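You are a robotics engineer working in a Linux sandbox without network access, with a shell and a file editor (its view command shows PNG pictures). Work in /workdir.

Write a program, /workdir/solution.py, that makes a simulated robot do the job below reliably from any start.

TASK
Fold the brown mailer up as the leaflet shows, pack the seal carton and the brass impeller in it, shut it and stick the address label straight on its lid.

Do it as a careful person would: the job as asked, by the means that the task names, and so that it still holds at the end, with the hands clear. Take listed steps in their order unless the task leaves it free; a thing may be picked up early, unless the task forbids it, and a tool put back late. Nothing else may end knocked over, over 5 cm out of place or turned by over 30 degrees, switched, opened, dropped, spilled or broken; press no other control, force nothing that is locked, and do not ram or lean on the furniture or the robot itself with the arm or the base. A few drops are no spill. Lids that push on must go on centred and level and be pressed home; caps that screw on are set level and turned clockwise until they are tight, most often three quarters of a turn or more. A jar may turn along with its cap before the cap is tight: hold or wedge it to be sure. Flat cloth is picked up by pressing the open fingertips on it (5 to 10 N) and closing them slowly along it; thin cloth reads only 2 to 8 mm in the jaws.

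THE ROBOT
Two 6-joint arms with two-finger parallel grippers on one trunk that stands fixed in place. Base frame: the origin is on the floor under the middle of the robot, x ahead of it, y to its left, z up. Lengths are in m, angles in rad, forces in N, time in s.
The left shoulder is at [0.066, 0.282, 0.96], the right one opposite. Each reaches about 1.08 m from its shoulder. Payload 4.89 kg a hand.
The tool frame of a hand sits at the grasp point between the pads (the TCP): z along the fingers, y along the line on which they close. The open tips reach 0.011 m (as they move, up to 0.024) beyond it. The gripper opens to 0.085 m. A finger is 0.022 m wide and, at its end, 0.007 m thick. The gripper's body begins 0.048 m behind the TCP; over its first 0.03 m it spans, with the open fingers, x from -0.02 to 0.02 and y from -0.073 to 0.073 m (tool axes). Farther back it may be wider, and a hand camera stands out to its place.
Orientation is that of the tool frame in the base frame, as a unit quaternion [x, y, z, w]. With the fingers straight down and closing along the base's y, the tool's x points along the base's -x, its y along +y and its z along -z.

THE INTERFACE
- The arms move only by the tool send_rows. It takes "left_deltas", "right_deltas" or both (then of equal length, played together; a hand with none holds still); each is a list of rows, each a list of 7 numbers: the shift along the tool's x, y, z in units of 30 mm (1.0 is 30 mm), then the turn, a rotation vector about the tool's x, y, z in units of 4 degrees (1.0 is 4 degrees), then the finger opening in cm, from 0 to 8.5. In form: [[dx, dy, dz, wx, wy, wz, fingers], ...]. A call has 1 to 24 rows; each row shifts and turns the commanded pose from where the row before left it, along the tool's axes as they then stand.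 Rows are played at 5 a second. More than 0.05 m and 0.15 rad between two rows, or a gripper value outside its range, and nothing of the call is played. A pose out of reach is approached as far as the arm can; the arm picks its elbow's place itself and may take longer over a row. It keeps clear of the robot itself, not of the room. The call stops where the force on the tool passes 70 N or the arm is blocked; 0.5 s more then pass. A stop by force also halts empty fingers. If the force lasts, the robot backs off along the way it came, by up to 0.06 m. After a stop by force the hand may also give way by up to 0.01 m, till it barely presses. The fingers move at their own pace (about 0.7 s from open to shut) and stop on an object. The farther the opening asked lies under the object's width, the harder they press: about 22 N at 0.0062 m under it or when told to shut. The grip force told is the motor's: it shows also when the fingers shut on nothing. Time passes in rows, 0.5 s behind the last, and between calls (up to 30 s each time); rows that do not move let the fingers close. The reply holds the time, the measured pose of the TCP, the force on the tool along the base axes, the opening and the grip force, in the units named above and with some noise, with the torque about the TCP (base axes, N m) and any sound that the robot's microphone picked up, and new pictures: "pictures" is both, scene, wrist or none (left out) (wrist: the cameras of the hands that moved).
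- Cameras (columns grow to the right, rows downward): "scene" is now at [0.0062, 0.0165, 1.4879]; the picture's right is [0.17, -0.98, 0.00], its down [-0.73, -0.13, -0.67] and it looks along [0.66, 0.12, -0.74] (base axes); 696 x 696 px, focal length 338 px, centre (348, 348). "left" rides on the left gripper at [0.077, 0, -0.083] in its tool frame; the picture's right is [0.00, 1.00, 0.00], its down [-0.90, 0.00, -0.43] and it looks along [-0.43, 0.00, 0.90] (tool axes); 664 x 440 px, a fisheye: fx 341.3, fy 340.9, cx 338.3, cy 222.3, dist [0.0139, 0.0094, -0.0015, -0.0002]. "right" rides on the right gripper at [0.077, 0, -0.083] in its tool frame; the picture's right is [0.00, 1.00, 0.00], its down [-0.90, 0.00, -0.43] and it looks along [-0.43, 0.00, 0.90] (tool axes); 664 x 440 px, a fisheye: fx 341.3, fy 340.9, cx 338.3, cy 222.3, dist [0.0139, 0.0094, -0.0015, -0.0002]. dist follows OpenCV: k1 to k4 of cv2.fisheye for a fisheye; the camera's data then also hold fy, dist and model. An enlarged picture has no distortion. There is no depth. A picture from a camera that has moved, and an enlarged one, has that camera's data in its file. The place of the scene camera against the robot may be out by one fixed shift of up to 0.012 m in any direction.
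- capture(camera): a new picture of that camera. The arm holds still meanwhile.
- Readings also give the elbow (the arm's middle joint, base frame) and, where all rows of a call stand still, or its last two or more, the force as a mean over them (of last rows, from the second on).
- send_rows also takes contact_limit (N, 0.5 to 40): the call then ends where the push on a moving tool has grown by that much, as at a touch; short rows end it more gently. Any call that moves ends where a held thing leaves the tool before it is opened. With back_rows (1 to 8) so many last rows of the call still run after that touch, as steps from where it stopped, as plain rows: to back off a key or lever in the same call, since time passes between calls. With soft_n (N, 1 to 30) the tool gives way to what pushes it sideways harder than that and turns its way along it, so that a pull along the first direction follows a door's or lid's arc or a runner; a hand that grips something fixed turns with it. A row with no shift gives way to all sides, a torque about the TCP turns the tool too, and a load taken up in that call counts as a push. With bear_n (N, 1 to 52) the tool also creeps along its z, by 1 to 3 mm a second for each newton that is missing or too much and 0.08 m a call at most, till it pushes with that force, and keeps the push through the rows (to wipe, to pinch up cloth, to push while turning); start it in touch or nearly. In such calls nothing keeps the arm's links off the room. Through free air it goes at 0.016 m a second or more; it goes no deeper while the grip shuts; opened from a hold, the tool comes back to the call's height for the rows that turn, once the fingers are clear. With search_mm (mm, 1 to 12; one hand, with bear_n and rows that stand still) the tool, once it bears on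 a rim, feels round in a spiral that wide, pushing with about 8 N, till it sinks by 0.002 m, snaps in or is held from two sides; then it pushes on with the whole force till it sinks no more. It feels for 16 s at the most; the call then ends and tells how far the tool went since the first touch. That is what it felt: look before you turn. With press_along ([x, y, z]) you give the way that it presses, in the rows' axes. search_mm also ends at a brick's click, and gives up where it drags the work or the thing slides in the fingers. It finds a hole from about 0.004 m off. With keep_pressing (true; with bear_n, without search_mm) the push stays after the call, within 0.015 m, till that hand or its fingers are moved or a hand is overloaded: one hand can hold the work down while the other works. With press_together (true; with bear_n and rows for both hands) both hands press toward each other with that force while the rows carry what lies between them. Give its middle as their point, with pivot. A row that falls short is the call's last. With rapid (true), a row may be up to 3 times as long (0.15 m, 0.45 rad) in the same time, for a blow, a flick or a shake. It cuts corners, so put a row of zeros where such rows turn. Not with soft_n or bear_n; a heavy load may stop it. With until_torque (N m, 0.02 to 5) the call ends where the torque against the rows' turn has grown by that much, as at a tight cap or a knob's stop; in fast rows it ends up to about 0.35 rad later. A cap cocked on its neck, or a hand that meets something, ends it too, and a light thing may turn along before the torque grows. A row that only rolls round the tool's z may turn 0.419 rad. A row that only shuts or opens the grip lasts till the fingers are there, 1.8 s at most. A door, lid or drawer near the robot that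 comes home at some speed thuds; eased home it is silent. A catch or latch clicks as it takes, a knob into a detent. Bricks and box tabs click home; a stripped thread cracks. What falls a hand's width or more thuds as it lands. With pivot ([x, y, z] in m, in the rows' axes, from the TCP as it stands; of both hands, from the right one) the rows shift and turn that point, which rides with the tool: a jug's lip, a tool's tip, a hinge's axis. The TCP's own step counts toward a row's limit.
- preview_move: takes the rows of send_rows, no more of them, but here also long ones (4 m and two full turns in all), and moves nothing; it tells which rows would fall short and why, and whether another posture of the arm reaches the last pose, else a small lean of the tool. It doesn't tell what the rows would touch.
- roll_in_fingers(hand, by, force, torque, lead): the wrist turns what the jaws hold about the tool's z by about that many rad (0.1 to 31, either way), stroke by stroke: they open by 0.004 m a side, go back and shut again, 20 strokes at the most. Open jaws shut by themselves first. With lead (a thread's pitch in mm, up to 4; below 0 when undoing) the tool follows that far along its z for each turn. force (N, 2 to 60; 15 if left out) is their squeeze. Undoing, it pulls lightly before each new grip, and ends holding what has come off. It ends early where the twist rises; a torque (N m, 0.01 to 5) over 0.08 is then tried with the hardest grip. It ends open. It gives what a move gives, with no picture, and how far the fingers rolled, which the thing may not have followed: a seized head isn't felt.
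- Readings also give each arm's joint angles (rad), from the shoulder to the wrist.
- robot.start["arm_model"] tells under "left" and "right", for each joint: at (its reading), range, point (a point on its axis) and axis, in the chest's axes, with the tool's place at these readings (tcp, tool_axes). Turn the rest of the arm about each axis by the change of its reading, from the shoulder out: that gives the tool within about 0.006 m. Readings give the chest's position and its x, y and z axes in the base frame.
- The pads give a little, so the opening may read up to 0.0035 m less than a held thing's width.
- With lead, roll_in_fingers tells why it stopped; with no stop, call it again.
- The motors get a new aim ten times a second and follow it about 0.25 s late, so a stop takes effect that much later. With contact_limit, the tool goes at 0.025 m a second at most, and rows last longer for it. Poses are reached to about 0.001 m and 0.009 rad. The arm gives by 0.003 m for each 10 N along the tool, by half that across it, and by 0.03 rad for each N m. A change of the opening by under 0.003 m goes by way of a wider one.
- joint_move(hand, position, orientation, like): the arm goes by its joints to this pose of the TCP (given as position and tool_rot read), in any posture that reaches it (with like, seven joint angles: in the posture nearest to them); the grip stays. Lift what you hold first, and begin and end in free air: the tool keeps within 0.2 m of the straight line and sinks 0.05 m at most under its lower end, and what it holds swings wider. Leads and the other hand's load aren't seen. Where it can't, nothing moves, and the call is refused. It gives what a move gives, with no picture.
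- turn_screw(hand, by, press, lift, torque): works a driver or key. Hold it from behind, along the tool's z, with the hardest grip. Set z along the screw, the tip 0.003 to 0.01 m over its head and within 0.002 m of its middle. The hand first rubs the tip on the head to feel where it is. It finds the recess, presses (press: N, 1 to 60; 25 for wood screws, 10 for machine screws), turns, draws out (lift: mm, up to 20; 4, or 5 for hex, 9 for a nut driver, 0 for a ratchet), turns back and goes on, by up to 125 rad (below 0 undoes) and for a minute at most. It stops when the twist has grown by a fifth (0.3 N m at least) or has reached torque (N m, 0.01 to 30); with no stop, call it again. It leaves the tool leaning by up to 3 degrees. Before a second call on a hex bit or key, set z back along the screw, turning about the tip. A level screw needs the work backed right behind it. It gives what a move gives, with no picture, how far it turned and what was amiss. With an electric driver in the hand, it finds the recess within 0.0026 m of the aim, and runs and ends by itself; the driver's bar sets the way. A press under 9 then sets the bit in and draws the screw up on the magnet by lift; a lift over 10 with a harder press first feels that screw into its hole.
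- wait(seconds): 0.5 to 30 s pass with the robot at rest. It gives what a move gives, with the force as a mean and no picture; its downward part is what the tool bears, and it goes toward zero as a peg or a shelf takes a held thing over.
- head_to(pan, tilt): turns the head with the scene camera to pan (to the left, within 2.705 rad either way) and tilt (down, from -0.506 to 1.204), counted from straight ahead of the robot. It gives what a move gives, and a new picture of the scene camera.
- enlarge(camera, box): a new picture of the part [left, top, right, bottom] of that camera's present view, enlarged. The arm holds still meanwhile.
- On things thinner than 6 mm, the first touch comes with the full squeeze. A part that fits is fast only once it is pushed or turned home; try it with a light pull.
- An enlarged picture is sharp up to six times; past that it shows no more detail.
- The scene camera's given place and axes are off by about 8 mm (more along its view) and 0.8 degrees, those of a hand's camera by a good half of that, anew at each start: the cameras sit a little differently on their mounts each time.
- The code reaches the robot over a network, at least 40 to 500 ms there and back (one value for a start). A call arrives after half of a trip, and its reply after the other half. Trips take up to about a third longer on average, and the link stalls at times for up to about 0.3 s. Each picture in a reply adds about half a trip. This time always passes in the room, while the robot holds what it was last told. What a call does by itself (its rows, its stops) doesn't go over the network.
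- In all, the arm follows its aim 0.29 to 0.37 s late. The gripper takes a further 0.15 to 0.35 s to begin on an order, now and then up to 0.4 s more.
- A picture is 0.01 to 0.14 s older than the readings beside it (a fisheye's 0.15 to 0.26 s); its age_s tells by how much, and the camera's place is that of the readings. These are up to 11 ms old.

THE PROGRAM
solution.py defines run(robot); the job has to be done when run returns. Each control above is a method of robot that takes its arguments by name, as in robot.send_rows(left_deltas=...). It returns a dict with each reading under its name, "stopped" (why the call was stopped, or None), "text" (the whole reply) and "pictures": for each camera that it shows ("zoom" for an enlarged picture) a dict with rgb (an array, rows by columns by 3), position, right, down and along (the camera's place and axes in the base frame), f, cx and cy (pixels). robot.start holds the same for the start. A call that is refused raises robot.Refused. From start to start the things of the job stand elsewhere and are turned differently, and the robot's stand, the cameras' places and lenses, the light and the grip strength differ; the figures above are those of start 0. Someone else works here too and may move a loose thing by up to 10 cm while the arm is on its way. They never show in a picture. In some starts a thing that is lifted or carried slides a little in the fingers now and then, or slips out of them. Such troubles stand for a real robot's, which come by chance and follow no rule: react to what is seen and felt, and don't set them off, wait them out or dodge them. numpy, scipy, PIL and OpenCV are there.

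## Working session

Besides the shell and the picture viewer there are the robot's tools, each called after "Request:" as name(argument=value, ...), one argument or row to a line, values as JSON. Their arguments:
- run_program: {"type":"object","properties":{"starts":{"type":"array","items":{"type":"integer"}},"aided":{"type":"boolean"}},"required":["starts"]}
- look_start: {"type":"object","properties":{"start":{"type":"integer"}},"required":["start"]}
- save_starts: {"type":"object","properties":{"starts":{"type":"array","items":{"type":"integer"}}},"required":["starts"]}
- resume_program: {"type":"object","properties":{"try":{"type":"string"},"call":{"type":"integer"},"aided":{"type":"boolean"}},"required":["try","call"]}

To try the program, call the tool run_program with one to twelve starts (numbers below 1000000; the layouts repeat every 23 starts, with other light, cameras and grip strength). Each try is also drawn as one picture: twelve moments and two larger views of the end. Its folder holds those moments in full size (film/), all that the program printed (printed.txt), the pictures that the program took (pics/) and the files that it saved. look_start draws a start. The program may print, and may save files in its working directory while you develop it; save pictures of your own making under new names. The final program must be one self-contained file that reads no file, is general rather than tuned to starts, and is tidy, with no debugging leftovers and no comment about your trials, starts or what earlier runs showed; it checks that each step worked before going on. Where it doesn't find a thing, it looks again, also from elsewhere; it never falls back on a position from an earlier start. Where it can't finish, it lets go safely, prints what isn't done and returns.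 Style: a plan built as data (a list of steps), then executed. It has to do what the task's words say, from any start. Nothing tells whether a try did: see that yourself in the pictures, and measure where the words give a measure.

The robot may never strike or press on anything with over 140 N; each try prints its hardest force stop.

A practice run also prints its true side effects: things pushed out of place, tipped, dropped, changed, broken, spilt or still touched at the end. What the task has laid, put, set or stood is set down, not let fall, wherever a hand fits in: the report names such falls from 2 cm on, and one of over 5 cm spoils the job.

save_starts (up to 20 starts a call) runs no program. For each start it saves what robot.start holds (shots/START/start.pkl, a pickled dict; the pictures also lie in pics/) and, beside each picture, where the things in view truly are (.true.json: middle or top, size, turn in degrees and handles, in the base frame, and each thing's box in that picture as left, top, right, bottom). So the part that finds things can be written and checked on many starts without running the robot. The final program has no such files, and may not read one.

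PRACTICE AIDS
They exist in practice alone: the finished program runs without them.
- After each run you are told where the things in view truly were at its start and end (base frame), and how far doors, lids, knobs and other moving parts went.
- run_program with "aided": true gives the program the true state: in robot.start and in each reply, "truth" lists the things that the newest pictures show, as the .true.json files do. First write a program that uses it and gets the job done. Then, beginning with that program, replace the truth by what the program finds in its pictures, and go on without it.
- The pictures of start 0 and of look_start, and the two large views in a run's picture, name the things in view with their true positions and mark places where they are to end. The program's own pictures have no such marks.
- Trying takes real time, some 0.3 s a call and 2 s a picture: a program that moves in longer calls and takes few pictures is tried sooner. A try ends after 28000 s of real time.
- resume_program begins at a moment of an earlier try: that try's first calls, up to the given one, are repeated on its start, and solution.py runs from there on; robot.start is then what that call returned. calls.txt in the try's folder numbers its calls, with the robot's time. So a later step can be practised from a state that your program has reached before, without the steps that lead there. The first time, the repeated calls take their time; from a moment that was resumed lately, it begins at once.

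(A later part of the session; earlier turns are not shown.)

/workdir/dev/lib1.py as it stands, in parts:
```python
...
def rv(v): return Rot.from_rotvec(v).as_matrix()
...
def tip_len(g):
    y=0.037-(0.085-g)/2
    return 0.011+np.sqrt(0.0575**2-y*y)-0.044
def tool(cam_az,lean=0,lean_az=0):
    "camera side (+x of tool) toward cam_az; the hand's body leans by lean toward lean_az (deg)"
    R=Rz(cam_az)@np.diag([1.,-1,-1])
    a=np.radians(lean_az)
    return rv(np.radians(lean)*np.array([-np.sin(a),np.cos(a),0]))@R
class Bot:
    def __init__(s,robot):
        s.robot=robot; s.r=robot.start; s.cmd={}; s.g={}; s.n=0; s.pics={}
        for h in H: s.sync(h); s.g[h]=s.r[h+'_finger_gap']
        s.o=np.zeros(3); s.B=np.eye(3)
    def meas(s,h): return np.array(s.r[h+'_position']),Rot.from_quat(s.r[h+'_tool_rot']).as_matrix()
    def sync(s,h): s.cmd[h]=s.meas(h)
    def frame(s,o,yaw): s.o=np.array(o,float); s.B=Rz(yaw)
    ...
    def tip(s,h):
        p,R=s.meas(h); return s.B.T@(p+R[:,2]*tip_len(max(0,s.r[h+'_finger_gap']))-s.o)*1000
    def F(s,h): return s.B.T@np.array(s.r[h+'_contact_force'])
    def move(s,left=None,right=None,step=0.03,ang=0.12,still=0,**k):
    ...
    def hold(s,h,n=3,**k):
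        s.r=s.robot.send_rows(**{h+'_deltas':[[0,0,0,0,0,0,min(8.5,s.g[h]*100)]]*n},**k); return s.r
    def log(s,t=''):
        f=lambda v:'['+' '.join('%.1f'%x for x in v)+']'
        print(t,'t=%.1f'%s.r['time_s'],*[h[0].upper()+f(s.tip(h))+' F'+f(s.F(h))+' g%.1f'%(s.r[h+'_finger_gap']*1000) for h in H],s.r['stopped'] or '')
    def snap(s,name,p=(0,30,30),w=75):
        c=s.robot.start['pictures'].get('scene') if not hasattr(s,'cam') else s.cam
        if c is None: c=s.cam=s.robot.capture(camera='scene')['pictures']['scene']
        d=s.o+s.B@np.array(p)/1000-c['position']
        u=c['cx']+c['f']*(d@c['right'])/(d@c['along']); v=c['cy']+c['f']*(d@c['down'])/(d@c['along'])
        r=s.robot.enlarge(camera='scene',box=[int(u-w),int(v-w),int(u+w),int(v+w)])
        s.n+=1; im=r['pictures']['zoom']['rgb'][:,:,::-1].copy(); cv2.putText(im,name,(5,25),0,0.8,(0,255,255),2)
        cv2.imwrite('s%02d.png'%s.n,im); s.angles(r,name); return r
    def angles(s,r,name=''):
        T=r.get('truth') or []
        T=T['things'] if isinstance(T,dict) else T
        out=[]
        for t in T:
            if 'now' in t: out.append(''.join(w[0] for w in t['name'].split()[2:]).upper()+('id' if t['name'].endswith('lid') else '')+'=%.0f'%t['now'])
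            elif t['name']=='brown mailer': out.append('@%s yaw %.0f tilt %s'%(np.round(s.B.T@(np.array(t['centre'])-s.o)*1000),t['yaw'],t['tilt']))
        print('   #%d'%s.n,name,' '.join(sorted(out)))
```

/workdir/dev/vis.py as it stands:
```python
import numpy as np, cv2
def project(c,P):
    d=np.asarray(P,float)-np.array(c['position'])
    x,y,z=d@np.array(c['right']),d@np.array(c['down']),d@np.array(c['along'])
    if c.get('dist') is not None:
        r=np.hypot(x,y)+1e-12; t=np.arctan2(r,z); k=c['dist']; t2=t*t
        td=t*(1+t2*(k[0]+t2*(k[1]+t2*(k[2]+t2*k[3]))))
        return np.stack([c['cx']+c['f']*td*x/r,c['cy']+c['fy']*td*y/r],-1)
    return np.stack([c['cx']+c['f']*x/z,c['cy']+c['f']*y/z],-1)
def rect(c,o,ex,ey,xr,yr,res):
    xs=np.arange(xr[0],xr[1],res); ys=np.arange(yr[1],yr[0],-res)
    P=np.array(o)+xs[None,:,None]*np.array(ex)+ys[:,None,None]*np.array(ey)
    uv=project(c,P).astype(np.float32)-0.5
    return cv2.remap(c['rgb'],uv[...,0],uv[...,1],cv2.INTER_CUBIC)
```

View /tmp/a.png

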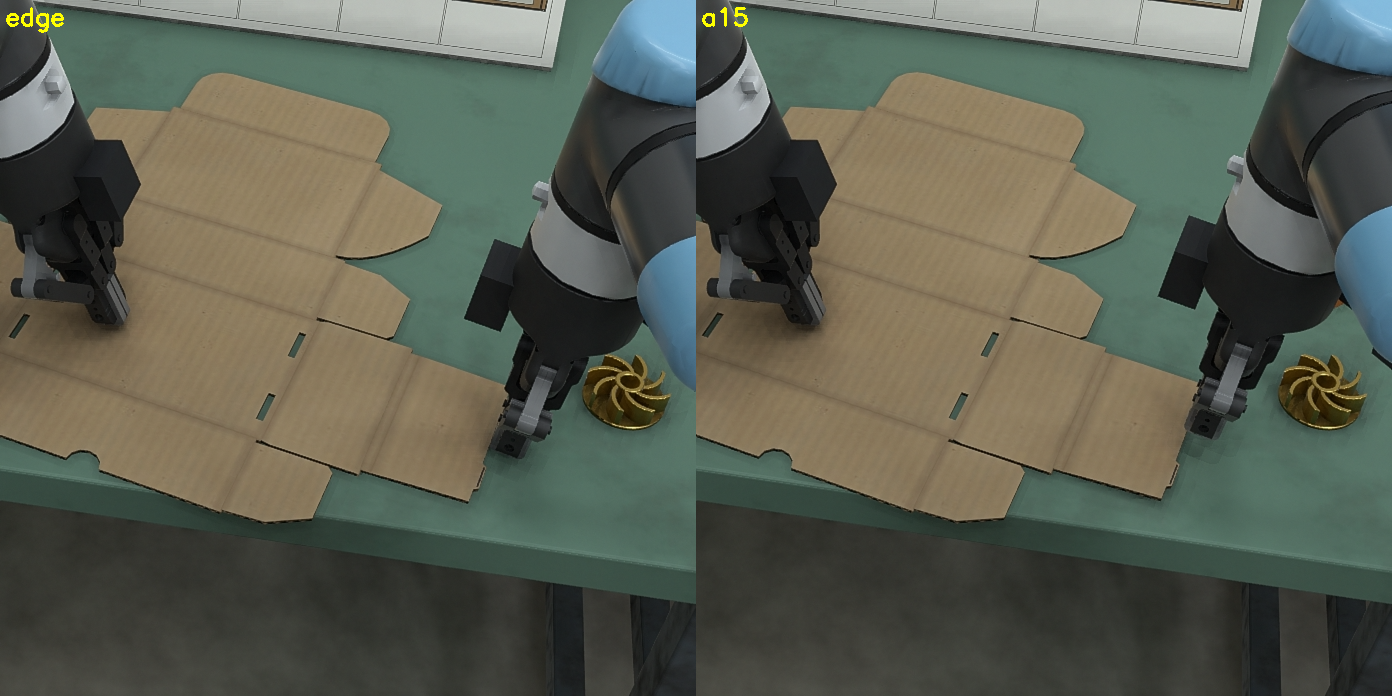

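```bash
cd /workdir; sed -i 's/return 0.011+np.sqrt/return 0.0104+np.sqrt/; s/s.r\[.stopped.\] or ..)$/(s.r["stopped"] or "")[:60])/' dev/lib1.py; cat dev/lib1.py > solution.py; cat >> solution.py <<'E'
def run(robot):
    b=Bot(robot); b.frame([0.7241,0.1012,0.74],-103.1)
    RL=tool(180,15,180); RR=tool(0,5,0)
    b.move(left=[((-40,0,200),RL,0),((-40,0,15),RL,0)],right=[((245,0,200),RR,0),((245,0,15),RR,0)],still=2); b.log('above')
    b.hold('left',8,bear_n=25,keep_pressing=True); b.log('bear'); print(b.r['text'][:200])
    b.move(right=[((245,0,-5),RR,0)],contact_limit=3); b.log('touch')
    z=b.tip('right')[2]
    b.move(right=[((245,0,z+0.8),RR,0)],still=2); b.log('lift')
    b.move(right=[((225,0,z+0.8),RR,0)],contact_limit=4,step=0.002); b.log('edge')
    x=b.tip('right')[0]
    b.move(right=[((x-1,0,z+0.8),RR,0)],still=2); b.log('push')
    for a in (3,6,10,15,20,30,45,60):
        t=np.radians(a)
        b.move(right=[((x-1-63*(1-np.cos(t)),0,z+0.8+63*np.sin(t)),RR,0)],step=0.003,still=2); b.log('a%d'%a)
        if a in (6,15,30,60): b.snap('a%d'%a,(120,0,30))
E
```

```text
(no output)
```

Request:
run_program(
  starts=[0],
  aided=true,
)

```text
start 0: the program ran to its end; ended at 30 s after 19 calls; force stops 0; side effects: ml box is still touched; picture: runs/006_start0/film.png
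truly, at the start (base frame, m): brown mailer middle [0.724, 0.101, 0.741], turned -103.0 degrees; seal carton middle [0.834, -0.19, 0.749], turned -50.0 degrees; brown mailer inside top [0.728, 0.1, 0.743], turned -103.0 degrees; brass impeller middle [0.728, -0.191, 0.749], turned 21.0 degrees; address label middle [0.857, 0.378, 0.815], turned -76.0 degrees; brown mailer left front ear middle [0.666, 0.233, 0.741], turned to -0.0 degrees (shut 90.0, open 0.0); brown mailer left inner wall middle [0.769, 0.29, 0.741], turned to 0.0 degrees (shut 90.0, open 0.0); brown mailer left wall top middle [0.761, 0.257, 0.741], turned to 0.0 degrees (shut 90.0, open 0.0); brown mailer left outer wall middle [0.753, 0.223, 0.741], turned to -0.0 degrees (shut 90.0, open 0.0); brown mailer front wall middle [0.639, 0.122, 0.741], turned to 0.0 degrees (shut 90.0, open 0.0); label feeder middle [0.891, 0.387, 0.777], turned -76.0 degrees; brown mailer left back ear middle [0.835, 0.193, 0.741], turned to 0.0 degrees (shut 90.0, open 0.0); brown mailer right inner wall middle [0.679, -0.088, 0.741], turned to 0.0 degrees (shut 90.0, open 0.0); brown mailer right wall top middle [0.687, -0.054, 0.741], turned to 0.0 degrees (shut 90.0, open 0.0); brown mailer right front ear middle [0.613, 0.009, 0.741], turned to -0.0 degrees (shut 90.0, open 0.0); brown mailer right outer wall middle [0.695, -0.02, 0.741], turned to -0.0 degrees (shut 90.0, open 0.0)
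truly, at the end (base frame, m): brown mailer middle [0.725, 0.1, 0.741], turned -103.0 degrees; seal carton middle [0.834, -0.19, 0.749], turned -50.0 degrees; brown mailer inside top [0.729, 0.099, 0.743], turned -103.0 degrees; brass impeller middle [0.728, -0.191, 0.749], turned 21.0 degrees; address label middle [0.857, 0.378, 0.815], turned -76.0 degrees; brown mailer right inner wall middle [0.68, -0.089, 0.742], turned to -0.0 degrees (shut 90.0, open 0.0); brown mailer left outer wall middle [0.754, 0.222, 0.742], turned to 0.0 degrees (shut 90.0, open 0.0); brown mailer right wall top middle [0.688, -0.055, 0.742], turned to -0.0 degrees (shut 90.0, open 0.0); brown mailer back wall middle [0.811, 0.08, 0.741], turned to 0.0 degrees (shut 90.0, open 0.0); brown mailer front wall middle [0.64, 0.121, 0.742], turned to 0.0 degrees (shut 90.0, open 0.0); brown mailer right outer wall middle [0.696, -0.021, 0.742], turned to 0.0 degrees (shut 90.0, open 0.0); brown mailer left back ear middle [0.836, 0.192, 0.742], turned to 0.0 degrees (shut 90.0, open 0.0); brown mailer left front ear middle [0.667, 0.232, 0.742], turned to 0.0 degrees (shut 90.0, open 0.0); brown mailer left wall top middle [0.762, 0.256, 0.742], turned to -0.0 degrees (shut 90.0, open 0.0); brown mailer right back ear middle [0.783, -0.032, 0.742], turned to 0.0 degrees (shut 90.0, open 0.0); brown mailer right front ear middle [0.614, 0.008, 0.742], turned to -0.0 degrees (shut 90.0, open 0.0)
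truly, parts that move: brown mailer left front ear turns from 90 (shut) to 0 (open) degrees: -0 at the start, -0 to -0 on the way, 0 at the end; brown mailer left inner wall turns from 90 (shut) to 0 (open) degrees: 0 at the start, 0 to 0 on the way, -0 at the end; brown mailer left wall top turns from 90 (shut) to 0 (open) degrees: 0 at the start, 0 to 0 on the way, -0 at the end; brown mailer left outer wall turns from 90 (shut) to 0 (open) degrees: -0 at the start, -0 to -0 on the way, 0 at the end; brown mailer front wall turns from 90 (shut) to 0 (open) degrees: 0 at the start, 0 to 0 on the way, 0 at the end; brown mailer left back ear turns from 90 (shut) to 0 (open) degrees: 0 at the start, 0 to 0 on the way, 0 at the end; brown mailer right inner wall turns from 90 (shut) to 0 (open) degrees: 0 at the start, 0 to 0 on the way, -0 at the end; brown mailer right wall top turns from 90 (shut) to 0 (open) degrees: 0 at the start, 0 to 0 on the way, -0 at the end
above t=6.5 L[-39.7 0.8 15.6] F[-0.2 -0.5 0.1] g0.0 R[244.4 -0.4 16.2] F[0.2 0.3 0.2] g0.0 
bear t=8.8 L[-36.5 1.9 5.4] F[-4.9 -5.8 23.6] g0.0 R[244.5 -0.9 16.6] F[0.4 -0.4 -0.3] g0.0 
time_s: 8.8
left_position: [0.7354, 0.1422, 0.7683]
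left_tool_rot: [0.775, 0.618, -0.098, 0.083]
left_contact_force: [-4.5, 6.1, 23.6]
left_mean force: [-2.87, 4.58, 16.6]
left_still pressing with: 25
touch t=10.5 L[-36.5 2.0 5.4] F[-5.4 -5.0 25.4] g0.0 R[244.7 -2.0 1.0] F[-0.7 -0.3 -0.3] g0.0 stopped in row 1 (right hand): the force on the tool changed
lift t=11.8 L[-36.4 2.0 5.4] F[-4.5 -5.8 24.7] g0.0 R[244.6 -0.1 1.8] F[0.2 0.6 -0.3] g0.0 
edge t=13.6 L[-36.4 2.1 5.4] F[-6.4 -5.7 24.9] g0.0 R[236.8 0.2 1.2] F[-1.2 0.1 1.4] g0.0 stopped in row 6 (right hand): the force on the tool changed
push t=14.9 L[-36.4 2.0 5.4] F[-5.1 -5.1 24.8] g0.0 R[236.3 -0.2 1.8] F[0.7 -0.5 -1.3] g0.0 
a3 t=16.5 L[-36.4 2.2 5.4] F[-6.3 -5.4 24.9] g0.0 R[236.4 0.5 4.5] F[-0.4 0.1 0.7] g0.0 
a6 t=18.0 L[-36.4 2.2 5.4] F[-4.9 -5.1 24.6] g0.0 R[236.0 0.5 7.5] F[-0.8 -0.2 0.5] g0.0 
   #1 a6 @[1. 1. 1.] yaw -103 tilt 0 BW=0 FW=0 LBE=0 LFE=0 LOW=0 LWT=-0 RBE=0 RFE=-0 RIW=-0 ROW=0 RWT=-0
a10 t=19.7 L[-36.3 2.2 5.4] F[-4.9 -4.5 24.5] g0.0 R[236.0 0.5 11.0] F[-0.3 0.4 -0.3] g0.0 
a15 t=21.2 L[-36.3 2.2 5.4] F[-5.0 -4.0 23.9] g0.0 R[234.6 0.2 17.1] F[-0.5 -0.6 0.6] g0.0 
   #2 a15 @[1. 1. 1.] yaw -103 tilt 0 BW=0 FW=0 LBE=0 LFE=0 LIW=-0 LOW=0 LWT=-0 RBE=0 RIW=-0 ROW=0 RWT=-0
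a20 t=22.9 L[-36.3 2.3 5.4] F[-4.9 -4.6 24.8] g0.0 R[233.0 1.0 21.9] F[-0.2 0.4 0.1] g0.0 
a30 t=24.9 L[-36.2 2.3 5.4] F[-4.7 -5.2 24.8] g0.0 R[227.9 1.5 32.4] F[-0.4 -0.4 0.2] g0.0 
   #3 a30 @[1. 1. 1.] yaw -103 tilt 0 BW=0 FW=0 LBE=0 LFE=0 LIW=-0 LOW=0 LWT=-0 RBE=0 RIW=-0 ROW=0 RWT=-0
a45 t=27.4 L[-36.2 2.3 5.4] F[-3.9 -4.3 24.8] g0.0 R[217.3 1.0 45.0] F[-0.1 -0.2 0.3] g0.0 
a60 t=29.7 L[-36.1 2.4 5.4] F[-5.1 -4.0 24.9] g0.0 R[204.2 1.1 55.5] F[0.8 0.3 -0.5] g0.0 
   #4 a60 @[1. 1. 1.] yaw -103 tilt 0 BW=0 FW=0 LBE=0 LFE=0 LOW=0 LWT=-0 RBE=0 RFE=-0 RIW=-0 ROW=0 RWT=-0
```

```bash
cd /workdir; cat >> dev/lib1.py <<'E'
    def along(s,h,d): return [float(x) for x in s.cmd[h][1].T@s.B@(np.array(d,float)/np.linalg.norm(d))]
    def rel(s,h,ds,**k):
        "relative shifts in mm (box frame), one row each"
        R=s.cmd[h][1]
        rows=[[float(x) for x in [*(R.T@s.B@np.array(d,float)/30),0,0,0,s.g[h]*100]] for d in ds]
        s.r=s.robot.send_rows(**{h+'_deltas':rows},**k)
        s.cmd[h]=(s.cmd[h][0]+s.B@np.sum(ds,0)/1000,R)
        if s.r['stopped'] or 'bear_n' in k: s.sync(h)
    def l1(s,h,t=''):
        f=lambda v:'['+' '.join('%.1f'%x for x in v)+']'
        print(t,h[0].upper()+f(s.tip(h))+' F'+f(s.F(h)),(s.r['stopped'] or '')[:60])
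E
cat dev/lib1.py > solution.py; cat >> solution.py <<'E'
def run(robot):
    b=Bot(robot); b.frame([0.7241,0.1012,0.74],-103.1)
    RL=tool(180,15,180); RR=tool(0,3,0)
    b.move(left=[((-40,0,200),RL,0),((-40,0,15),RL,0)],right=[((245,0,200),RR,0),((245,0,15),RR,0)],still=2)
    b.hold('left',8,bear_n=25,keep_pressing=True)
    b.move(right=[((245,0,-5),RR,0)],contact_limit=3); b.l1('right','touch')
    z=b.tip('right')[2]
    b.move(right=[((242,0,z+0.5),RR,0)],still=2); b.l1('right','lift')
    A=b.along('right',(-1,0,0))
    b.hold('right',6,bear_n=6,press_along=A); b.log('bear')
    for i in range(4):
        b.rel('right',[(0,0,1.5)]*4,bear_n=6,press_along=A); b.l1('right','up'); b.snap('up%d'%i,(120,0,30))
    b.sync('right'); p=b.tip('right')
    for x,z in ((200,30),(170,40),(140,50),(120,55),(100,55),(85,55)):
        b.move(right=[((x,0,z),RR,0)],step=0.01,still=2); b.l1('right','push'); b.snap('x%d'%x,(120,0,30))
    b.move(right=[((180,0,100),RR,0)],step=0.02,still=2); b.snap('rel',(120,0,30))
    robot.wait(seconds=20); b.snap('wait',(120,0,30))
E
```

```text
(no output)
```

Request:
run_program(
  starts=[0],
  aided=true,
)

```text
start 0: the program ran to its end; ended at 55 s after 30 calls; force stops 1, the hardest at 70 N; side effects: ml box is still touched; picture: runs/007_start0/film.png
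truly, at the start (base frame, m): brown mailer middle [0.724, 0.101, 0.741], turned -103.0 degrees; seal carton middle [0.834, -0.19, 0.749], turned -50.0 degrees; brown mailer inside top [0.728, 0.1, 0.743], turned -103.0 degrees; brass impeller middle [0.728, -0.191, 0.749], turned 21.0 degrees; address label middle [0.857, 0.378, 0.815], turned -76.0 degrees; brown mailer left front ear middle [0.666, 0.233, 0.741], turned to -0.0 degrees (shut 90.0, open 0.0); brown mailer left inner wall middle [0.769, 0.29, 0.741], turned to 0.0 degrees (shut 90.0, open 0.0); brown mailer left wall top middle [0.761, 0.257, 0.741], turned to 0.0 degrees (shut 90.0, open 0.0); brown mailer left outer wall middle [0.753, 0.223, 0.741], turned to -0.0 degrees (shut 90.0, open 0.0); brown mailer front wall middle [0.639, 0.122, 0.741], turned to 0.0 degrees (shut 90.0, open 0.0); label feeder middle [0.891, 0.387, 0.777], turned -76.0 degrees; brown mailer left back ear middle [0.835, 0.193, 0.741], turned to 0.0 degrees (shut 90.0, open 0.0); brown mailer right inner wall middle [0.679, -0.088, 0.741], turned to 0.0 degrees (shut 90.0, open 0.0); brown mailer right wall top middle [0.687, -0.054, 0.741], turned to 0.0 degrees (shut 90.0, open 0.0); brown mailer right front ear middle [0.613, 0.009, 0.741], turned to -0.0 degrees (shut 90.0, open 0.0); brown mailer right outer wall middle [0.695, -0.02, 0.741], turned to -0.0 degrees (shut 90.0, open 0.0)
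truly, at the end (base frame, m): brown mailer middle [0.732, 0.12, 0.741], turned -104.0 degrees; seal carton middle [0.834, -0.19, 0.749], turned -50.0 degrees; brown mailer inside top [0.736, 0.119, 0.743], turned -104.0 degrees; brass impeller middle [0.728, -0.191, 0.749], turned 21.0 degrees; address label middle [0.857, 0.378, 0.815], turned -76.0 degrees; brown mailer front wall middle [0.647, 0.141, 0.742], turned to 0.3 degrees (shut 90.0, open 0.0); brown mailer back wall middle [0.818, 0.099, 0.742], turned to 0.1 degrees (shut 90.0, open 0.0); brown mailer left outer wall middle [0.762, 0.241, 0.742], turned to 0.1 degrees (shut 90.0, open 0.0); brown mailer right inner wall middle [0.686, -0.068, 0.743], turned to 2.5 degrees (shut 90.0, open 0.0); brown mailer left front ear middle [0.676, 0.253, 0.742], turned to 0.2 degrees (shut 90.0, open 0.0); brown mailer left back ear middle [0.844, 0.211, 0.742], turned to 0.2 degrees (shut 90.0, open 0.0); brown mailer right wall top middle [0.694, -0.035, 0.742], turned to -0.2 degrees (shut 90.0, open 0.0); brown mailer left wall top middle [0.771, 0.275, 0.742], turned to -0.1 degrees (shut 90.0, open 0.0); brown mailer right outer wall middle [0.702, -0.001, 0.742], turned to 0.0 degrees (shut 90.0, open 0.0); brown mailer right front ear middle [0.621, 0.029, 0.742], turned to -0.0 degrees (shut 90.0, open 0.0); brown mailer right back ear middle [0.789, -0.012, 0.742], turned to 0.7 degrees (shut 90.0, open 0.0)
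truly, parts that move: brown mailer left front ear turns from 90 (shut) to 0 (open) degrees: -0 at the start, -0 to 0.2 on the way, 0.2 at the end; brown mailer left inner wall turns from 90 (shut) to 0 (open) degrees: 0 at the start, 0 to 0 on the way, -0 at the end; brown mailer left wall top turns from 90 (shut) to 0 (open) degrees: 0 at the start, -0.1 to 0 on the way, -0.1 at the end; brown mailer left outer wall turns from 90 (shut) to 0 (open) degrees: -0 at the start, -0 to 0.1 on the way, 0.1 at the end; brown mailer front wall turns from 90 (shut) to 0 (open) degrees: 0 at the start, 0 to 0.4 on the way, 0.3 at the end; brown mailer left back ear turns from 90 (shut) to 0 (open) degrees: 0 at the start, 0 to 0.2 on the way, 0.2 at the end; brown mailer right inner wall turns from 90 (shut) to 0 (open) degrees: 0 at the start, 0 to 5.5 on the way, 2.5 at the end; brown mailer right wall top turns from 90 (shut) to 0 (open) degrees: 0 at the start, -0.2 to 5.8 on the way, -0.2 at the end
touch R[243.8 -1.2 0.9] F[0.1 1.5 0.2] stopped in row 1 (right hand): the force on the tool changed
lift R[242.5 -0.6 0.8] F[1.1 -0.5 2.8] 
bear t=13.8 L[-36.9 1.9 5.4] F[-5.7 -5.1 24.8] g0.0 R[237.3 0.5 0.8] F[-0.5 0.5 2.5] g0.0 
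up R[235.2 0.2 6.7] F[6.4 0.7 -0.7] 
   #1 up0 @[-0.  1.  1.] yaw -103 tilt 0 BW=0 FW=0 LBE=0 LFE=0 LOW=0 LWT=-0 RBE=0 RFE=-0 RIW=1 ROW=1 RWT=1
up R[234.6 0.3 12.3] F[5.6 1.1 0.1] 
   #2 up1 @[-0.  1.  1.] yaw -103 tilt 0 BW=0 FW=0 LBE=0 LFE=0 LOW=0 LWT=-0 RBE=0 RFE=-0 RIW=3 ROW=2 RWT=3
up R[233.8 0.4 18.6] F[5.0 0.5 0.2] 
   #3 up2 @[-0.  1.  1.] yaw -103 tilt 0 BW=0 FW=0 LBE=0 LFE=0 LIW=-0 LOW=0 LWT=-0 RBE=0 RIW=5 ROW=3 RWT=5
up R[232.7 0.3 24.4] F[3.1 0.4 1.3] 
   #4 up3 @[-0.  1.  1.] yaw -103 tilt 0 BW=0 FW=0 LBE=0 LFE=0 LIW=-0 LOW=0 LWT=-0 RBE=0 RIW=6 ROW=5 RWT=6
push R[213.9 1.2 30.0] F[0.2 0.1 -0.5] stopped in row 5 (left hand): the force on the tool passed i
   #5 x200 @[-20.   3.   1.] yaw -104 tilt 0 BW=0 FW=0 LBE=0 LFE=0 LOW=0 LWT=-0 RBE=1 RFE=-0 RIW=2 ROW=0 RWT=-0
push R[171.3 -0.3 39.6] F[0.2 0.0 -0.8] 
   #6 x170 @[-20.   3.   1.] yaw -104 tilt 0 BW=0 FW=0 LBE=0 LFE=0 LOW=0 LWT=-0 RBE=1 RFE=-0 RIW=2 ROW=0 RWT=-0
push R[140.7 -0.1 50.0] F[0.0 0.0 0.2] 
   #7 x140 @[-20.   3.   1.] yaw -104 tilt 0 BW=0 FW=0 LBE=0 LFE=0 LOW=0 LWT=-0 RBE=1 RFE=-0 RIW=2 ROW=0 RWT=-0
push R[120.4 -0.8 54.8] F[-0.8 0.0 -0.1] 
   #8 x120 @[-20.   3.   1.] yaw -104 tilt 0 BW=0 FW=0 LBE=0 LFE=0 LOW=0 LWT=-0 RBE=1 RFE=-0 RIW=2 ROW=0 RWT=-0
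push R[100.2 -0.1 54.2] F[-0.1 -0.2 0.3] 
   #9 x100 @[-20.   3.   1.] yaw -104 tilt 0 BW=0 FW=0 LBE=0 LFE=0 LOW=0 LWT=-0 RBE=1 RFE=-0 RIW=2 ROW=0 RWT=-0
push R[86.1 0.2 55.4] F[-0.2 -0.1 0.2] 
   #10 x85 @[-20.   3.   1.] yaw -104 tilt 0 BW=0 FW=0 LBE=0 LFE=0 LOW=0 LWT=-0 RBE=1 RFE=-0 RIW=2 ROW=0 RWT=-0
   #11 rel @[-20.   3.   1.] yaw -104 tilt 0 BW=0 FW=0 LBE=0 LFE=0 LOW=0 LWT=-0 RBE=1 RFE=-0 RIW=2 ROW=0 RWT=-0
   #12 wait @[-20.   3.   1.] yaw -104 tilt 0 BW=0 FW=0 LBE=0 LFE=0 LOW=0 LWT=-0 RBE=1 RFE=-0 RIW=2 ROW=0 RWT=-0
```

```bash
cd /workdir; cat dev/lib1.py > solution.py; cat >> solution.py <<'E'
def run(robot):
    b=Bot(robot)
    P={}
    c=robot.start['pictures']['scene']; p=np.array([0.45,-0.1,1.05]); d=p+[0.04,0,0.05]-c['position']; d/=np.linalg.norm(d)
    z=np.array([0,0,-1.]); z-=d*(d@z); z/=np.linalg.norm(z)
    for n,R,g in (('xo',np.c_[-d,np.cross(z,-d),z],85),('xc',np.c_[-d,np.cross(z,-d),z],0),('yc',np.c_[np.cross(d,z),d,z],0),('yo',np.c_[np.cross(d,z),d,z],85),('bx',np.c_[d,np.cross(z,d),z],85)):
        b.move(right=[((p+z*tip_len(g/1000))*1000,R,g)],still=6)
        dd=p-0.08*z-c['position']; u=c['cx']+c['f']*(dd@c['right'])/(dd@c['along']); v=c['cy']+c['f']*(dd@c['down'])/(dd@c['along']); w=75
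        P[n]=robot.enlarge(camera='scene',box=[int(u-w),int(v-w),int(u+w),int(v+w)])['pictures']['zoom']; P[n]['tcp']=b.meas('right')
    pickle.dump(P,open('P.pkl','wb'))
    b.move(right=[((500,-200,1050),tool(180),0)],still=2)
    b.sync('right')
    b.frame([0.7241,0.1012,0.74],-103.1)
    RL=tool(90,25,180); RR=tool(-90,15,-20)@np.eye(3); RR=rv([np.radians(3),0,0])@tool(-90,0,0)
    b.move(left=[((-50,10,200),RL,0),((-50,10,15),RL,0)],right=[((70,-140,200),RR,0),((70,-140,15),RR,0)],still=2); b.log()
    b.hold('left',8,bear_n=25,keep_pressing=True); b.log()
    b.move(right=[((70,-135,-5),RR,0)],still=2); b.l1('right','lift')
    A=b.along('right',(0,1,0))
    b.hold('right',10,bear_n=5,press_along=A); b.log('bear')
    def arc(a): t=np.radians(a); return np.array([0,63*(1-np.cos(t)),63*np.sin(t)])
    b.rel('right',[arc(a+3)-arc(a) for a in range(0,30,3)],bear_n=5,press_along=A); b.l1('right','up'); b.snap('30',(0,-30,30))
    p=b.tip('right'); b.move(right=[(p+[0,-20,0],RR,0)],still=2); b.snap('rel',(0,-30,30))
    for y in (-110,-95,-80,-70,-60,-50,-40):
        zz=25 if y<-75 else 40
        b.move(right=[((70,-130,zz),RR,0),((70,y,zz),RR,0)],step=0.01,still=5); b.l1('right','push'); print(b.r['right_mean force'],b.r['right_moment']); b.snap('y%d'%y,(0,-30,30))
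        b.move(right=[((70,-130,zz),RR,0)],step=0.02); b.snap('rel',(0,-30,30))
    for i in range(3):
        robot.wait(seconds=30); b.snap('wait',(0,-30,30))
E
```

```text
(no output)
```

Request:
run_program(
  starts=[0],
  aided=true,
)

```text
start 0: the program ran to its end; ended at 167 s after 55 calls; force stops 0; side effects: ml box is still touched; picture: runs/008_start0/film.png
truly, at the start (base frame, m): brown mailer middle [0.724, 0.101, 0.741], turned -103.0 degrees; seal carton middle [0.834, -0.19, 0.749], turned -50.0 degrees; brown mailer inside top [0.728, 0.1, 0.743], turned -103.0 degrees; brass impeller middle [0.728, -0.191, 0.749], turned 21.0 degrees; address label middle [0.857, 0.378, 0.815], turned -76.0 degrees; brown mailer left front ear middle [0.666, 0.233, 0.741], turned to -0.0 degrees (shut 90.0, open 0.0); brown mailer left inner wall middle [0.769, 0.29, 0.741], turned to 0.0 degrees (shut 90.0, open 0.0); brown mailer left wall top middle [0.761, 0.257, 0.741], turned to 0.0 degrees (shut 90.0, open 0.0); brown mailer left outer wall middle [0.753, 0.223, 0.741], turned to -0.0 degrees (shut 90.0, open 0.0); brown mailer front wall middle [0.639, 0.122, 0.741], turned to 0.0 degrees (shut 90.0, open 0.0); label feeder middle [0.891, 0.387, 0.777], turned -76.0 degrees; brown mailer left back ear middle [0.835, 0.193, 0.741], turned to 0.0 degrees (shut 90.0, open 0.0); brown mailer right inner wall middle [0.679, -0.088, 0.741], turned to 0.0 degrees (shut 90.0, open 0.0); brown mailer right wall top middle [0.687, -0.054, 0.741], turned to 0.0 degrees (shut 90.0, open 0.0); brown mailer right front ear middle [0.613, 0.009, 0.741], turned to -0.0 degrees (shut 90.0, open 0.0); brown mailer right outer wall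 middle [0.695, -0.02, 0.741], turned to -0.0 degrees (shut 90.0, open 0.0)
truly, at the end (base frame, m): brown mailer middle [0.727, 0.097, 0.741], turned -102.0 degrees; seal carton middle [0.834, -0.19, 0.749], turned -50.0 degrees; brown mailer inside top [0.731, 0.096, 0.743], turned -102.0 degrees; brass impeller middle [0.728, -0.191, 0.749], turned 21.0 degrees; address label middle [0.857, 0.378, 0.815], turned -76.0 degrees; brown mailer left outer wall middle [0.754, 0.219, 0.742], turned to 0.1 degrees (shut 90.0, open 0.0); brown mailer right front ear middle [0.618, 0.003, 0.742], turned to -0.0 degrees (shut 90.0, open 0.0); brown mailer back wall middle [0.813, 0.078, 0.741], turned to 0.0 degrees (shut 90.0, open 0.0); brown mailer front wall middle [0.641, 0.115, 0.742], turned to 0.3 degrees (shut 90.0, open 0.0); brown mailer left back ear middle [0.836, 0.191, 0.742], turned to 0.0 degrees (shut 90.0, open 0.0); brown mailer left wall top middle [0.761, 0.253, 0.742], turned to -0.0 degrees (shut 90.0, open 0.0); brown mailer left front ear middle [0.667, 0.228, 0.742], turned to 0.0 degrees (shut 90.0, open 0.0); brown mailer left inner wall middle [0.769, 0.286, 0.742], turned to -0.0 degrees (shut 90.0, open 0.0); brown mailer right outer wall middle [0.7, -0.025, 0.741], turned to 0.0 degrees (shut 90.0, open 0.0); brown mailer left lid wing middle [0.92, 0.162, 0.741], turned to 0.0 degrees (shut 90.0, open 0.0); brown mailer right wall top middle [0.693, -0.059, 0.742], turned to -0.0 degrees (shut 90.0, open 0.0)
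truly, parts that move: brown mailer left front ear turns from 90 (shut) to 0 (open) degrees: -0 at the start, -0 to -0 on the way, 0 at the end; brown mailer left inner wall turns from 90 (shut) to 0 (open) degrees: 0 at the start, 0 to 0 on the way, -0 at the end; brown mailer left wall top turns from 90 (shut) to 0 (open) degrees: 0 at the start, 0 to 0 on the way, -0 at the end; brown mailer left outer wall turns from 90 (shut) to 0 (open) degrees: -0 at the start, -0 to 0.1 on the way, 0.1 at the end; brown mailer front wall turns from 90 (shut) to 0 (open) degrees: 0 at the start, 0 to 0.3 on the way, 0.3 at the end; brown mailer left back ear turns from 90 (shut) to 0 (open) degrees: 0 at the start, 0 to 0 on the way, 0 at the end; brown mailer right inner wall turns from 90 (shut) to 0 (open) degrees: 0 at the start, 0 to 0 on the way, -0 at the end; brown mailer right wall top turns from 90 (shut) to 0 (open) degrees: 0 at the start, 0 to 0 on the way, -0 at the end
  #2 rel @[2. 4. 1.] yaw -102 tilt 0 BW=0 FW=0 LBE=0 LFE=0 LIW=-0 LLW=0 LOW=0 LWT=-0 RFE=0 ROW=0 RWT=-0
push R[69.7 -110.0 24.8] F[-0.4 0.6 -0.4] 
[0.07, 0.06, 0.05] [-0.01, 0.0, 0.03]
   #3 y-110 @[2. 4. 1.] yaw -102 tilt 0 BW=0 FW=0 LBE=0 LFE=0 LIW=-0 LLW=0 LOW=0 LWT=-0 RFE=0 ROW=0 RWT=-0
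   #4 rel @[2. 4. 1.] yaw -102 tilt 0 BW=0 FW=0 LBE=0 LFE=0 LIW=-0 LLW=0 LOW=0 LWT=-0 RFE=-0 ROW=0 RWT=-0
push R[69.5 -94.7 25.2] F[0.6 -0.2 -0.3] 
[0.21, -0.09, 0.21] [0.0, -0.01, 0.02]
   #5 y-95 @[2. 4. 1.] yaw -102 tilt 0 BW=0 FW=0 LBE=0 LFE=0 LIW=-0 LOW=0 LWT=-0 RFE=-0 RIW=-0 ROW=0 RWT=-0
   #6 rel @[2. 4. 1.] yaw -102 tilt 0 BW=0 FW=0 LBE=0 LFE=0 LIW=-0 LLW=0 LOW=0 LWT=-0 RFE=-0 ROW=0 RWT=-0
push R[70.0 -80.1 25.0] F[-0.4 -0.4 -0.1] 
[0.03, 0.27, 0.04] [0.0, 0.03, -0.04]
   #7 y-80 @[2. 4. 1.] yaw -102 tilt 0 BW=0 FW=0 LBE=0 LFE=0 LIW=-0 LOW=0 LWT=-0 RFE=-0 RIW=-0 ROW=0 RWT=-0
   #8 rel @[2. 4. 1.] yaw -102 tilt 0 BW=0 FW=0 LBE=0 LFE=0 LIW=-0 LLW=0 LOW=0 LWT=-0 RFE=-0 ROW=0 RWT=-0
push R[69.9 -69.4 38.6] F[-0.1 0.4 -0.2] 
[0.17, 0.08, 0.17] [0.0, -0.05, -0.01]
   #9 y-70 @[2. 4. 1.] yaw -102 tilt 0 BW=0 FW=0 LBE=0 LFE=0 LIW=-0 LOW=0 LWT=-0 RFE=-0 RIW=-0 ROW=0 RWT=-0
   #10 rel @[2. 4. 1.] yaw -102 tilt 0 BW=0 FW=0 LBE=0 LFE=0 LIW=-0 LLW=0 LOW=0 LWT=-0 RFE=-0 ROW=0 RWT=-0
push R[69.9 -59.2 39.2] F[-1.1 1.1 -0.5] 
[0.32, -0.12, 0.11] [-0.02, -0.01, 0.01]
   #11 y-60 @[3. 4. 1.] yaw -102 tilt 0 BW=0 FW=0 LBE=0 LFE=0 LIW=-0 LOW=0 LWT=-0 RFE=-0 RIW=-0 ROW=0 RWT=-0
   #12 rel @[3. 4. 1.] yaw -102 tilt 0 BW=0 FW=0 LBE=0 LFE=0 LIW=-0 LLW=0 LOW=0 LWT=-0 RFE=-0 ROW=0 RWT=-0
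push R[69.6 -50.3 39.2] F[0.6 0.8 -0.4] 
[0.1, -0.12, 0.06] [-0.02, 0.0, 0.04]
   #13 y-50 @[3. 4. 1.] yaw -102 tilt 0 BW=0 FW=0 LBE=0 LFE=0 LIW=-0 LOW=0 LWT=-0 RFE=-0 RIW=-0 ROW=0 RWT=-0
   #14 rel @[3. 4. 1.] yaw -102 tilt 0 BW=0 FW=0 LBE=0 LFE=0 LIW=-0 LLW=0 LOW=0 LWT=-0 Lid=-0 RFE=-0 ROW=0
push R[70.0 -39.6 39.4] F[0.3 -0.7 -0.2] 
[-0.15, 0.13, 0.19] [0.0, -0.02, -0.01]
   #15 y-40 @[3. 4. 1.] yaw -102 tilt 0 BW=0 FW=0 LBE=0 LFE=0 LIW=-0 LOW=0 LWT=-0 RFE=-0 RIW=-0 ROW=0 RWT=-0
   #16 rel @[3. 4. 1.] yaw -102 tilt 0 BW=0 FW=0 LBE=0 LFE=0 LIW=-0 LLW=0 LOW=0 LWT=-0 RFE=-0 ROW=0 RWT=-0
   #17 wait @[3. 4. 1.] yaw -102 tilt 0 BW=0 FW=0 LBE=0 LFE=0 LIW=-0 LLW=0 LOW=0 LWT=-0 RFE=-0 ROW=0 RWT=-0
   #18 wait @[3. 4. 1.] yaw -102 tilt 0 BW=0 FW=0 LBE=0 LFE=0 LIW=-0 LLW=0 LOW=0 LWT=-0 RFE=-0 ROW=0 RWT=-0
   #19 wait @[3. 4. 1.] yaw -102 tilt 0 BW=0 FW=0 LBE=0 LFE=0 LIW=-0 LLW=0 LOW=0 LWT=-0 RFE=-0 ROW=0 RWT=-0
```

```bash
cd /workdir; head -8 runs/008_start0/printed.txt | cut -c1-200; python3 - <<'E'
import sys;sys.path.insert(0,'dev')
from vis import *; import pickle
P=pickle.load(open('runs/008_start0/P.pkl','rb'))
ims=[]
for n,ax in (('xo',1),('xc',1),('yc',0)):
    p,R=P[n]['tcp']
    im=rect(P[n],p,R[:,ax],-R[:,2],(-0.1,0.11),(-0.04,0.2),0.0004)[:,:,::-1].copy()
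    im=(255*(im/255.)**0.6).astype(np.uint8)
    for x in range(-100,110,20):
        u=int((x+100)/0.4); cv2.line(im,(u,0),(u,im.shape[0]),(255,255,0) if x%100==0 else (0,160,0),1); cv2.putText(im,str(x),(u,12),0,0.4,(0,0,255))
    for y in range(-40,200,20):
        v=int((200-y)/0.4); cv2.line(im,(0,v),(im.shape[1],v),(255,255,0) if y%100==0 else (0,160,0),1); cv2.putText(im,str(y),(0,v),0,0.4,(0,0,255))
    ims.append(im)
cv2.imwrite('/tmp/a.png',np.hstack(ims))
E
```

```text
 t=28.6 L[-50.9 9.0 14.9] F[0.2 0.1 -0.2] g0.1 R[70.2 -139.1 14.6] F[-0.0 0.5 -0.4] g0.0 
 t=30.9 L[-43.9 10.3 3.6] F[-6.7 -3.6 23.5] g0.1 R[70.3 -139.5 15.0] F[0.8 0.1 -0.9] g0.0 
lift R[71.3 -134.8 -3.8] F[0.0 0.0 0.6] 
bear t=34.9 L[-43.3 10.9 3.2] F[-6.9 -3.1 24.9] g0.1 R[71.5 -127.6 -3.9] F[1.2 -4.2 0.2] g0.0 
up R[71.3 -112.0 28.0] F[-0.5 0.1 0.6] 
   #1 30 @[2. 4. 1.] yaw -102 tilt 0 BW=0 FW=0 LBE=0 LFE=0 LIW=-0 LLW=0 LOW=0 LWT=-0 RFE=0 ROW=0 RWT=-0
   #2 rel @[2. 4. 1.] yaw -102 tilt 0 BW=0 FW=0 LBE=0 LFE=0 LIW=-0 LLW=0 LOW=0 LWT=-0 RFE=0 ROW=0 RWT=-0
push R[69.7 -110.0 24.8] F[-0.4 0.6 -0.4] 
```

View /tmp/a.png

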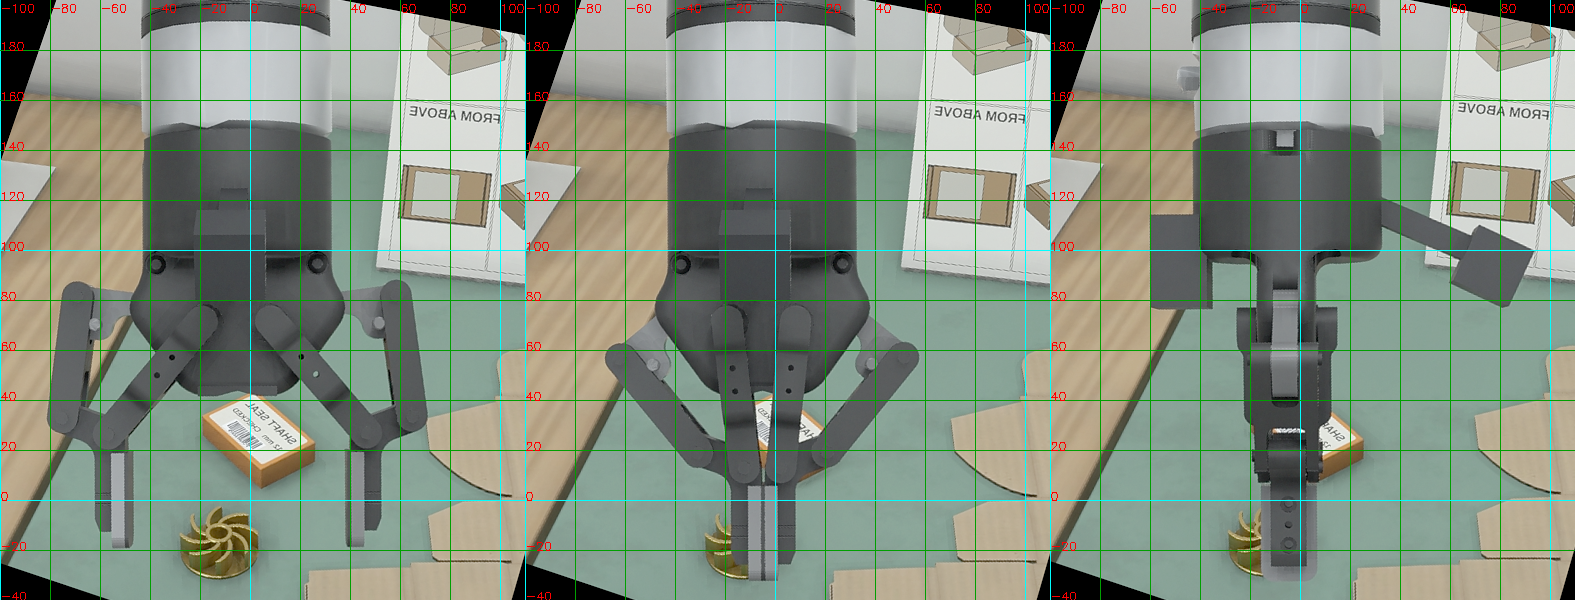

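```bash
cd /workdir; python3 - <<'E'
s=open('dev/lib1.py').read()
s=s.replace("""if 'now' in t: out.append(""","""if 'now' in t: s.A[t['name'][13:]]=t['now']
            if 'now' in t and abs(t['now'])>0.9: out.append(""").replace("s.pics={}","s.A={}")
open('dev/lib1.py','w').write(s)
E
cat dev/lib1.py > solution.py; cat >> solution.py <<'E'
def run(robot):
    b=Bot(robot)
    b.frame([0.7241,0.1012,0.74],-103.1)
    RL=tool(90,15,180); RR=tool(-90,2,-90)
    b.move(left=[((-50,10,200),RL,0),((-50,10,15),RL,0)],right=[((70,-140,200),RR,0),((70,-140,15),RR,0)],still=2); b.log()
    b.hold('left',10,bear_n=35,keep_pressing=True); b.log()
    A=b.along('right',(0,1,0))
    def arc(a): t=np.radians(a); return np.array([0,63*(1-np.cos(t)),63*np.sin(t)])
    for N in (5,8,12,16):
        b.move(right=[((70,-135,10),RR,0),((70,-133,-5),RR,0)],still=2)
        b.rel('right',[(0,0,0)]*10+[(0,0,0.7)]*8+[(0,0,0)]*3,bear_n=N,press_along=A); b.l1('right','N%d'%N); print(b.r['right_mean force']); b.snap('N',(0,-30,30))
        if b.A['front wall']>2: break
    b.rel('right',[(0,0,0)]*3+[arc(a+2)-arc(a) for a in range(4,40,2)]+[(0,0,0)]*3,bear_n=N,press_along=A); b.l1('right','up'); print(b.r['right_mean force']); b.snap('40',(0,-30,30))
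    p=b.tip('right'); b.move(right=[(p+[0,-25,0],RR,0)],still=2); b.snap('rel',(0,-30,30))
    if b.A['front wall']<10: return
    for y in (-100,-85,-70,-60,-50,-40,-25):
        zz=min(40,63*np.sin(np.radians(b.A['front wall']))-8)
        b.move(right=[((70,-130,zz),RR,0),((70,-115,zz),RR,0),((70,-100,max(zz,28)),RR,0),((70,y,35),RR,0)],step=0.01,still=8); b.l1('right','push'); print(b.r['right_mean force']); b.snap('y%d'%y,(0,-30,30))
        b.move(right=[((70,-130,35),RR,0)],step=0.02); b.snap('rel',(0,-30,30))
    for i in range(3):
        robot.wait(seconds=30); b.snap('wait',(0,-30,30))
E
```

```text
(no output)
```

Request:
run_program(
  starts=[0],
  aided=true,
)

```text
start 0: the program ran to its end; ended at 26 s after 10 calls; force stops 0; side effects: ml box is still touched; picture: runs/009_start0/film.png
truly, at the start (base frame, m): brown mailer middle [0.724, 0.101, 0.741], turned -103.0 degrees; seal carton middle [0.834, -0.19, 0.749], turned -50.0 degrees; brown mailer inside top [0.728, 0.1, 0.743], turned -103.0 degrees; brass impeller middle [0.728, -0.191, 0.749], turned 21.0 degrees; address label middle [0.857, 0.378, 0.815], turned -76.0 degrees; brown mailer left front ear middle [0.666, 0.233, 0.741], turned to -0.0 degrees (shut 90.0, open 0.0); brown mailer left inner wall middle [0.769, 0.29, 0.741], turned to 0.0 degrees (shut 90.0, open 0.0); brown mailer left wall top middle [0.761, 0.257, 0.741], turned to 0.0 degrees (shut 90.0, open 0.0); brown mailer left outer wall middle [0.753, 0.223, 0.741], turned to -0.0 degrees (shut 90.0, open 0.0); brown mailer front wall middle [0.639, 0.122, 0.741], turned to 0.0 degrees (shut 90.0, open 0.0); label feeder middle [0.891, 0.387, 0.777], turned -76.0 degrees; brown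 mailer left back ear middle [0.835, 0.193, 0.741], turned to 0.0 degrees (shut 90.0, open 0.0); brown mailer right inner wall middle [0.679, -0.088, 0.741], turned to 0.0 degrees (shut 90.0, open 0.0); brown mailer right wall top middle [0.687, -0.054, 0.741], turned to 0.0 degrees (shut 90.0, open 0.0); brown mailer right front ear middle [0.613, 0.009, 0.741], turned to -0.0 degrees (shut 90.0, open 0.0); brown mailer right outer wall middle [0.695, -0.02, 0.741], turned to -0.0 degrees (shut 90.0, open 0.0)
truly, at the end (base frame, m): brown mailer middle [0.727, 0.099, 0.741], turned -102.0 degrees; seal carton middle [0.834, -0.19, 0.749], turned -50.0 degrees; brown mailer inside top [0.731, 0.098, 0.743], turned -102.0 degrees; brass impeller middle [0.728, -0.191, 0.749], turned 21.0 degrees; address label middle [0.857, 0.378, 0.815], turned -76.0 degrees; brown mailer left outer wall middle [0.754, 0.221, 0.741], turned to 0.0 degrees (shut 90.0, open 0.0); brown mailer right front ear middle [0.618, 0.005, 0.742], turned to 0.0 degrees (shut 90.0, open 0.0); brown mailer front wall middle [0.641, 0.117, 0.741], turned to 0.0 degrees (shut 90.0, open 0.0); brown mailer back wall middle [0.813, 0.08, 0.741], turned to 0.0 degrees (shut 90.0, open 0.0); brown mailer left back ear middle [0.836, 0.192, 0.742], turned to 0.0 degrees (shut 90.0, open 0.0); brown mailer left wall top middle [0.761, 0.255, 0.742], turned to -0.0 degrees (shut 90.0, open 0.0); brown mailer left front ear middle [0.667, 0.229, 0.742], turned to 0.0 degrees (shut 90.0, open 0.0); brown mailer left inner wall middle [0.769, 0.288, 0.742], turned to -0.0 degrees (shut 90.0, open 0.0); brown mailer right outer wall middle [0.7, -0.024, 0.742], turned to 0.0 degrees (shut 90.0, open 0.0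); brown mailer right wall top middle [0.693, -0.058, 0.742], turned to -0.0 degrees (shut 90.0, open 0.0); brown mailer left lid wing middle [0.92, 0.164, 0.741], turned to 0.0 degrees (shut 90.0, open 0.0)
truly, parts that move: brown mailer left front ear turns from 90 (shut) to 0 (open) degrees: -0 at the start, -0 to -0 on the way, 0 at the end; brown mailer left inner wall turns from 90 (shut) to 0 (open) degrees: 0 at the start, 0 to 0 on the way, -0 at the end; brown mailer left wall top turns from 90 (shut) to 0 (open) degrees: 0 at the start, 0 to 0 on the way, -0 at the end; brown mailer left outer wall turns from 90 (shut) to 0 (open) degrees: -0 at the start, -0 to -0 on the way, 0 at the end; brown mailer front wall turns from 90 (shut) to 0 (open) degrees: 0 at the start, 0 to 3.8 on the way, 0 at the end; brown mailer left back ear turns from 90 (shut) to 0 (open) degrees: 0 at the start, 0 to 0 on the way, 0 at the end; brown mailer right inner wall turns from 90 (shut) to 0 (open) degrees: 0 at the start, 0 to 0 on the way, -0 at the end; brown mailer right wall top turns from 90 (shut) to 0 (open) degrees: 0 at the start, 0 to 0 on the way, -0 at the end
 t=8.3 L[-52.4 9.5 14.6] F[-0.2 -1.0 0.9] g0.0 R[70.8 -138.5 15.7] F[0.9 0.5 -0.4] g0.0 
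 t=11.0 L[-48.3 10.5 2.8] F[-7.2 -9.0 33.5] g0.0 R[71.2 -139.0 16.4] F[0.6 -0.4 -0.2] g0.0 
N5 R[70.9 -127.1 0.4] F[0.7 -4.2 -0.9] 
[-4.43, -0.46, -1.1]
   #1 N @[2. 2. 1.] yaw -103 tilt 0 FW=4
up R[70.0 -91.0 38.0] F[0.6 0.9 -0.1] 
[0.11, 0.22, 0.16]
   #2 40 @[1. 3. 1.] yaw -102 tilt 0
   #3 rel @[1. 3. 1.] yaw -102 tilt 0
```

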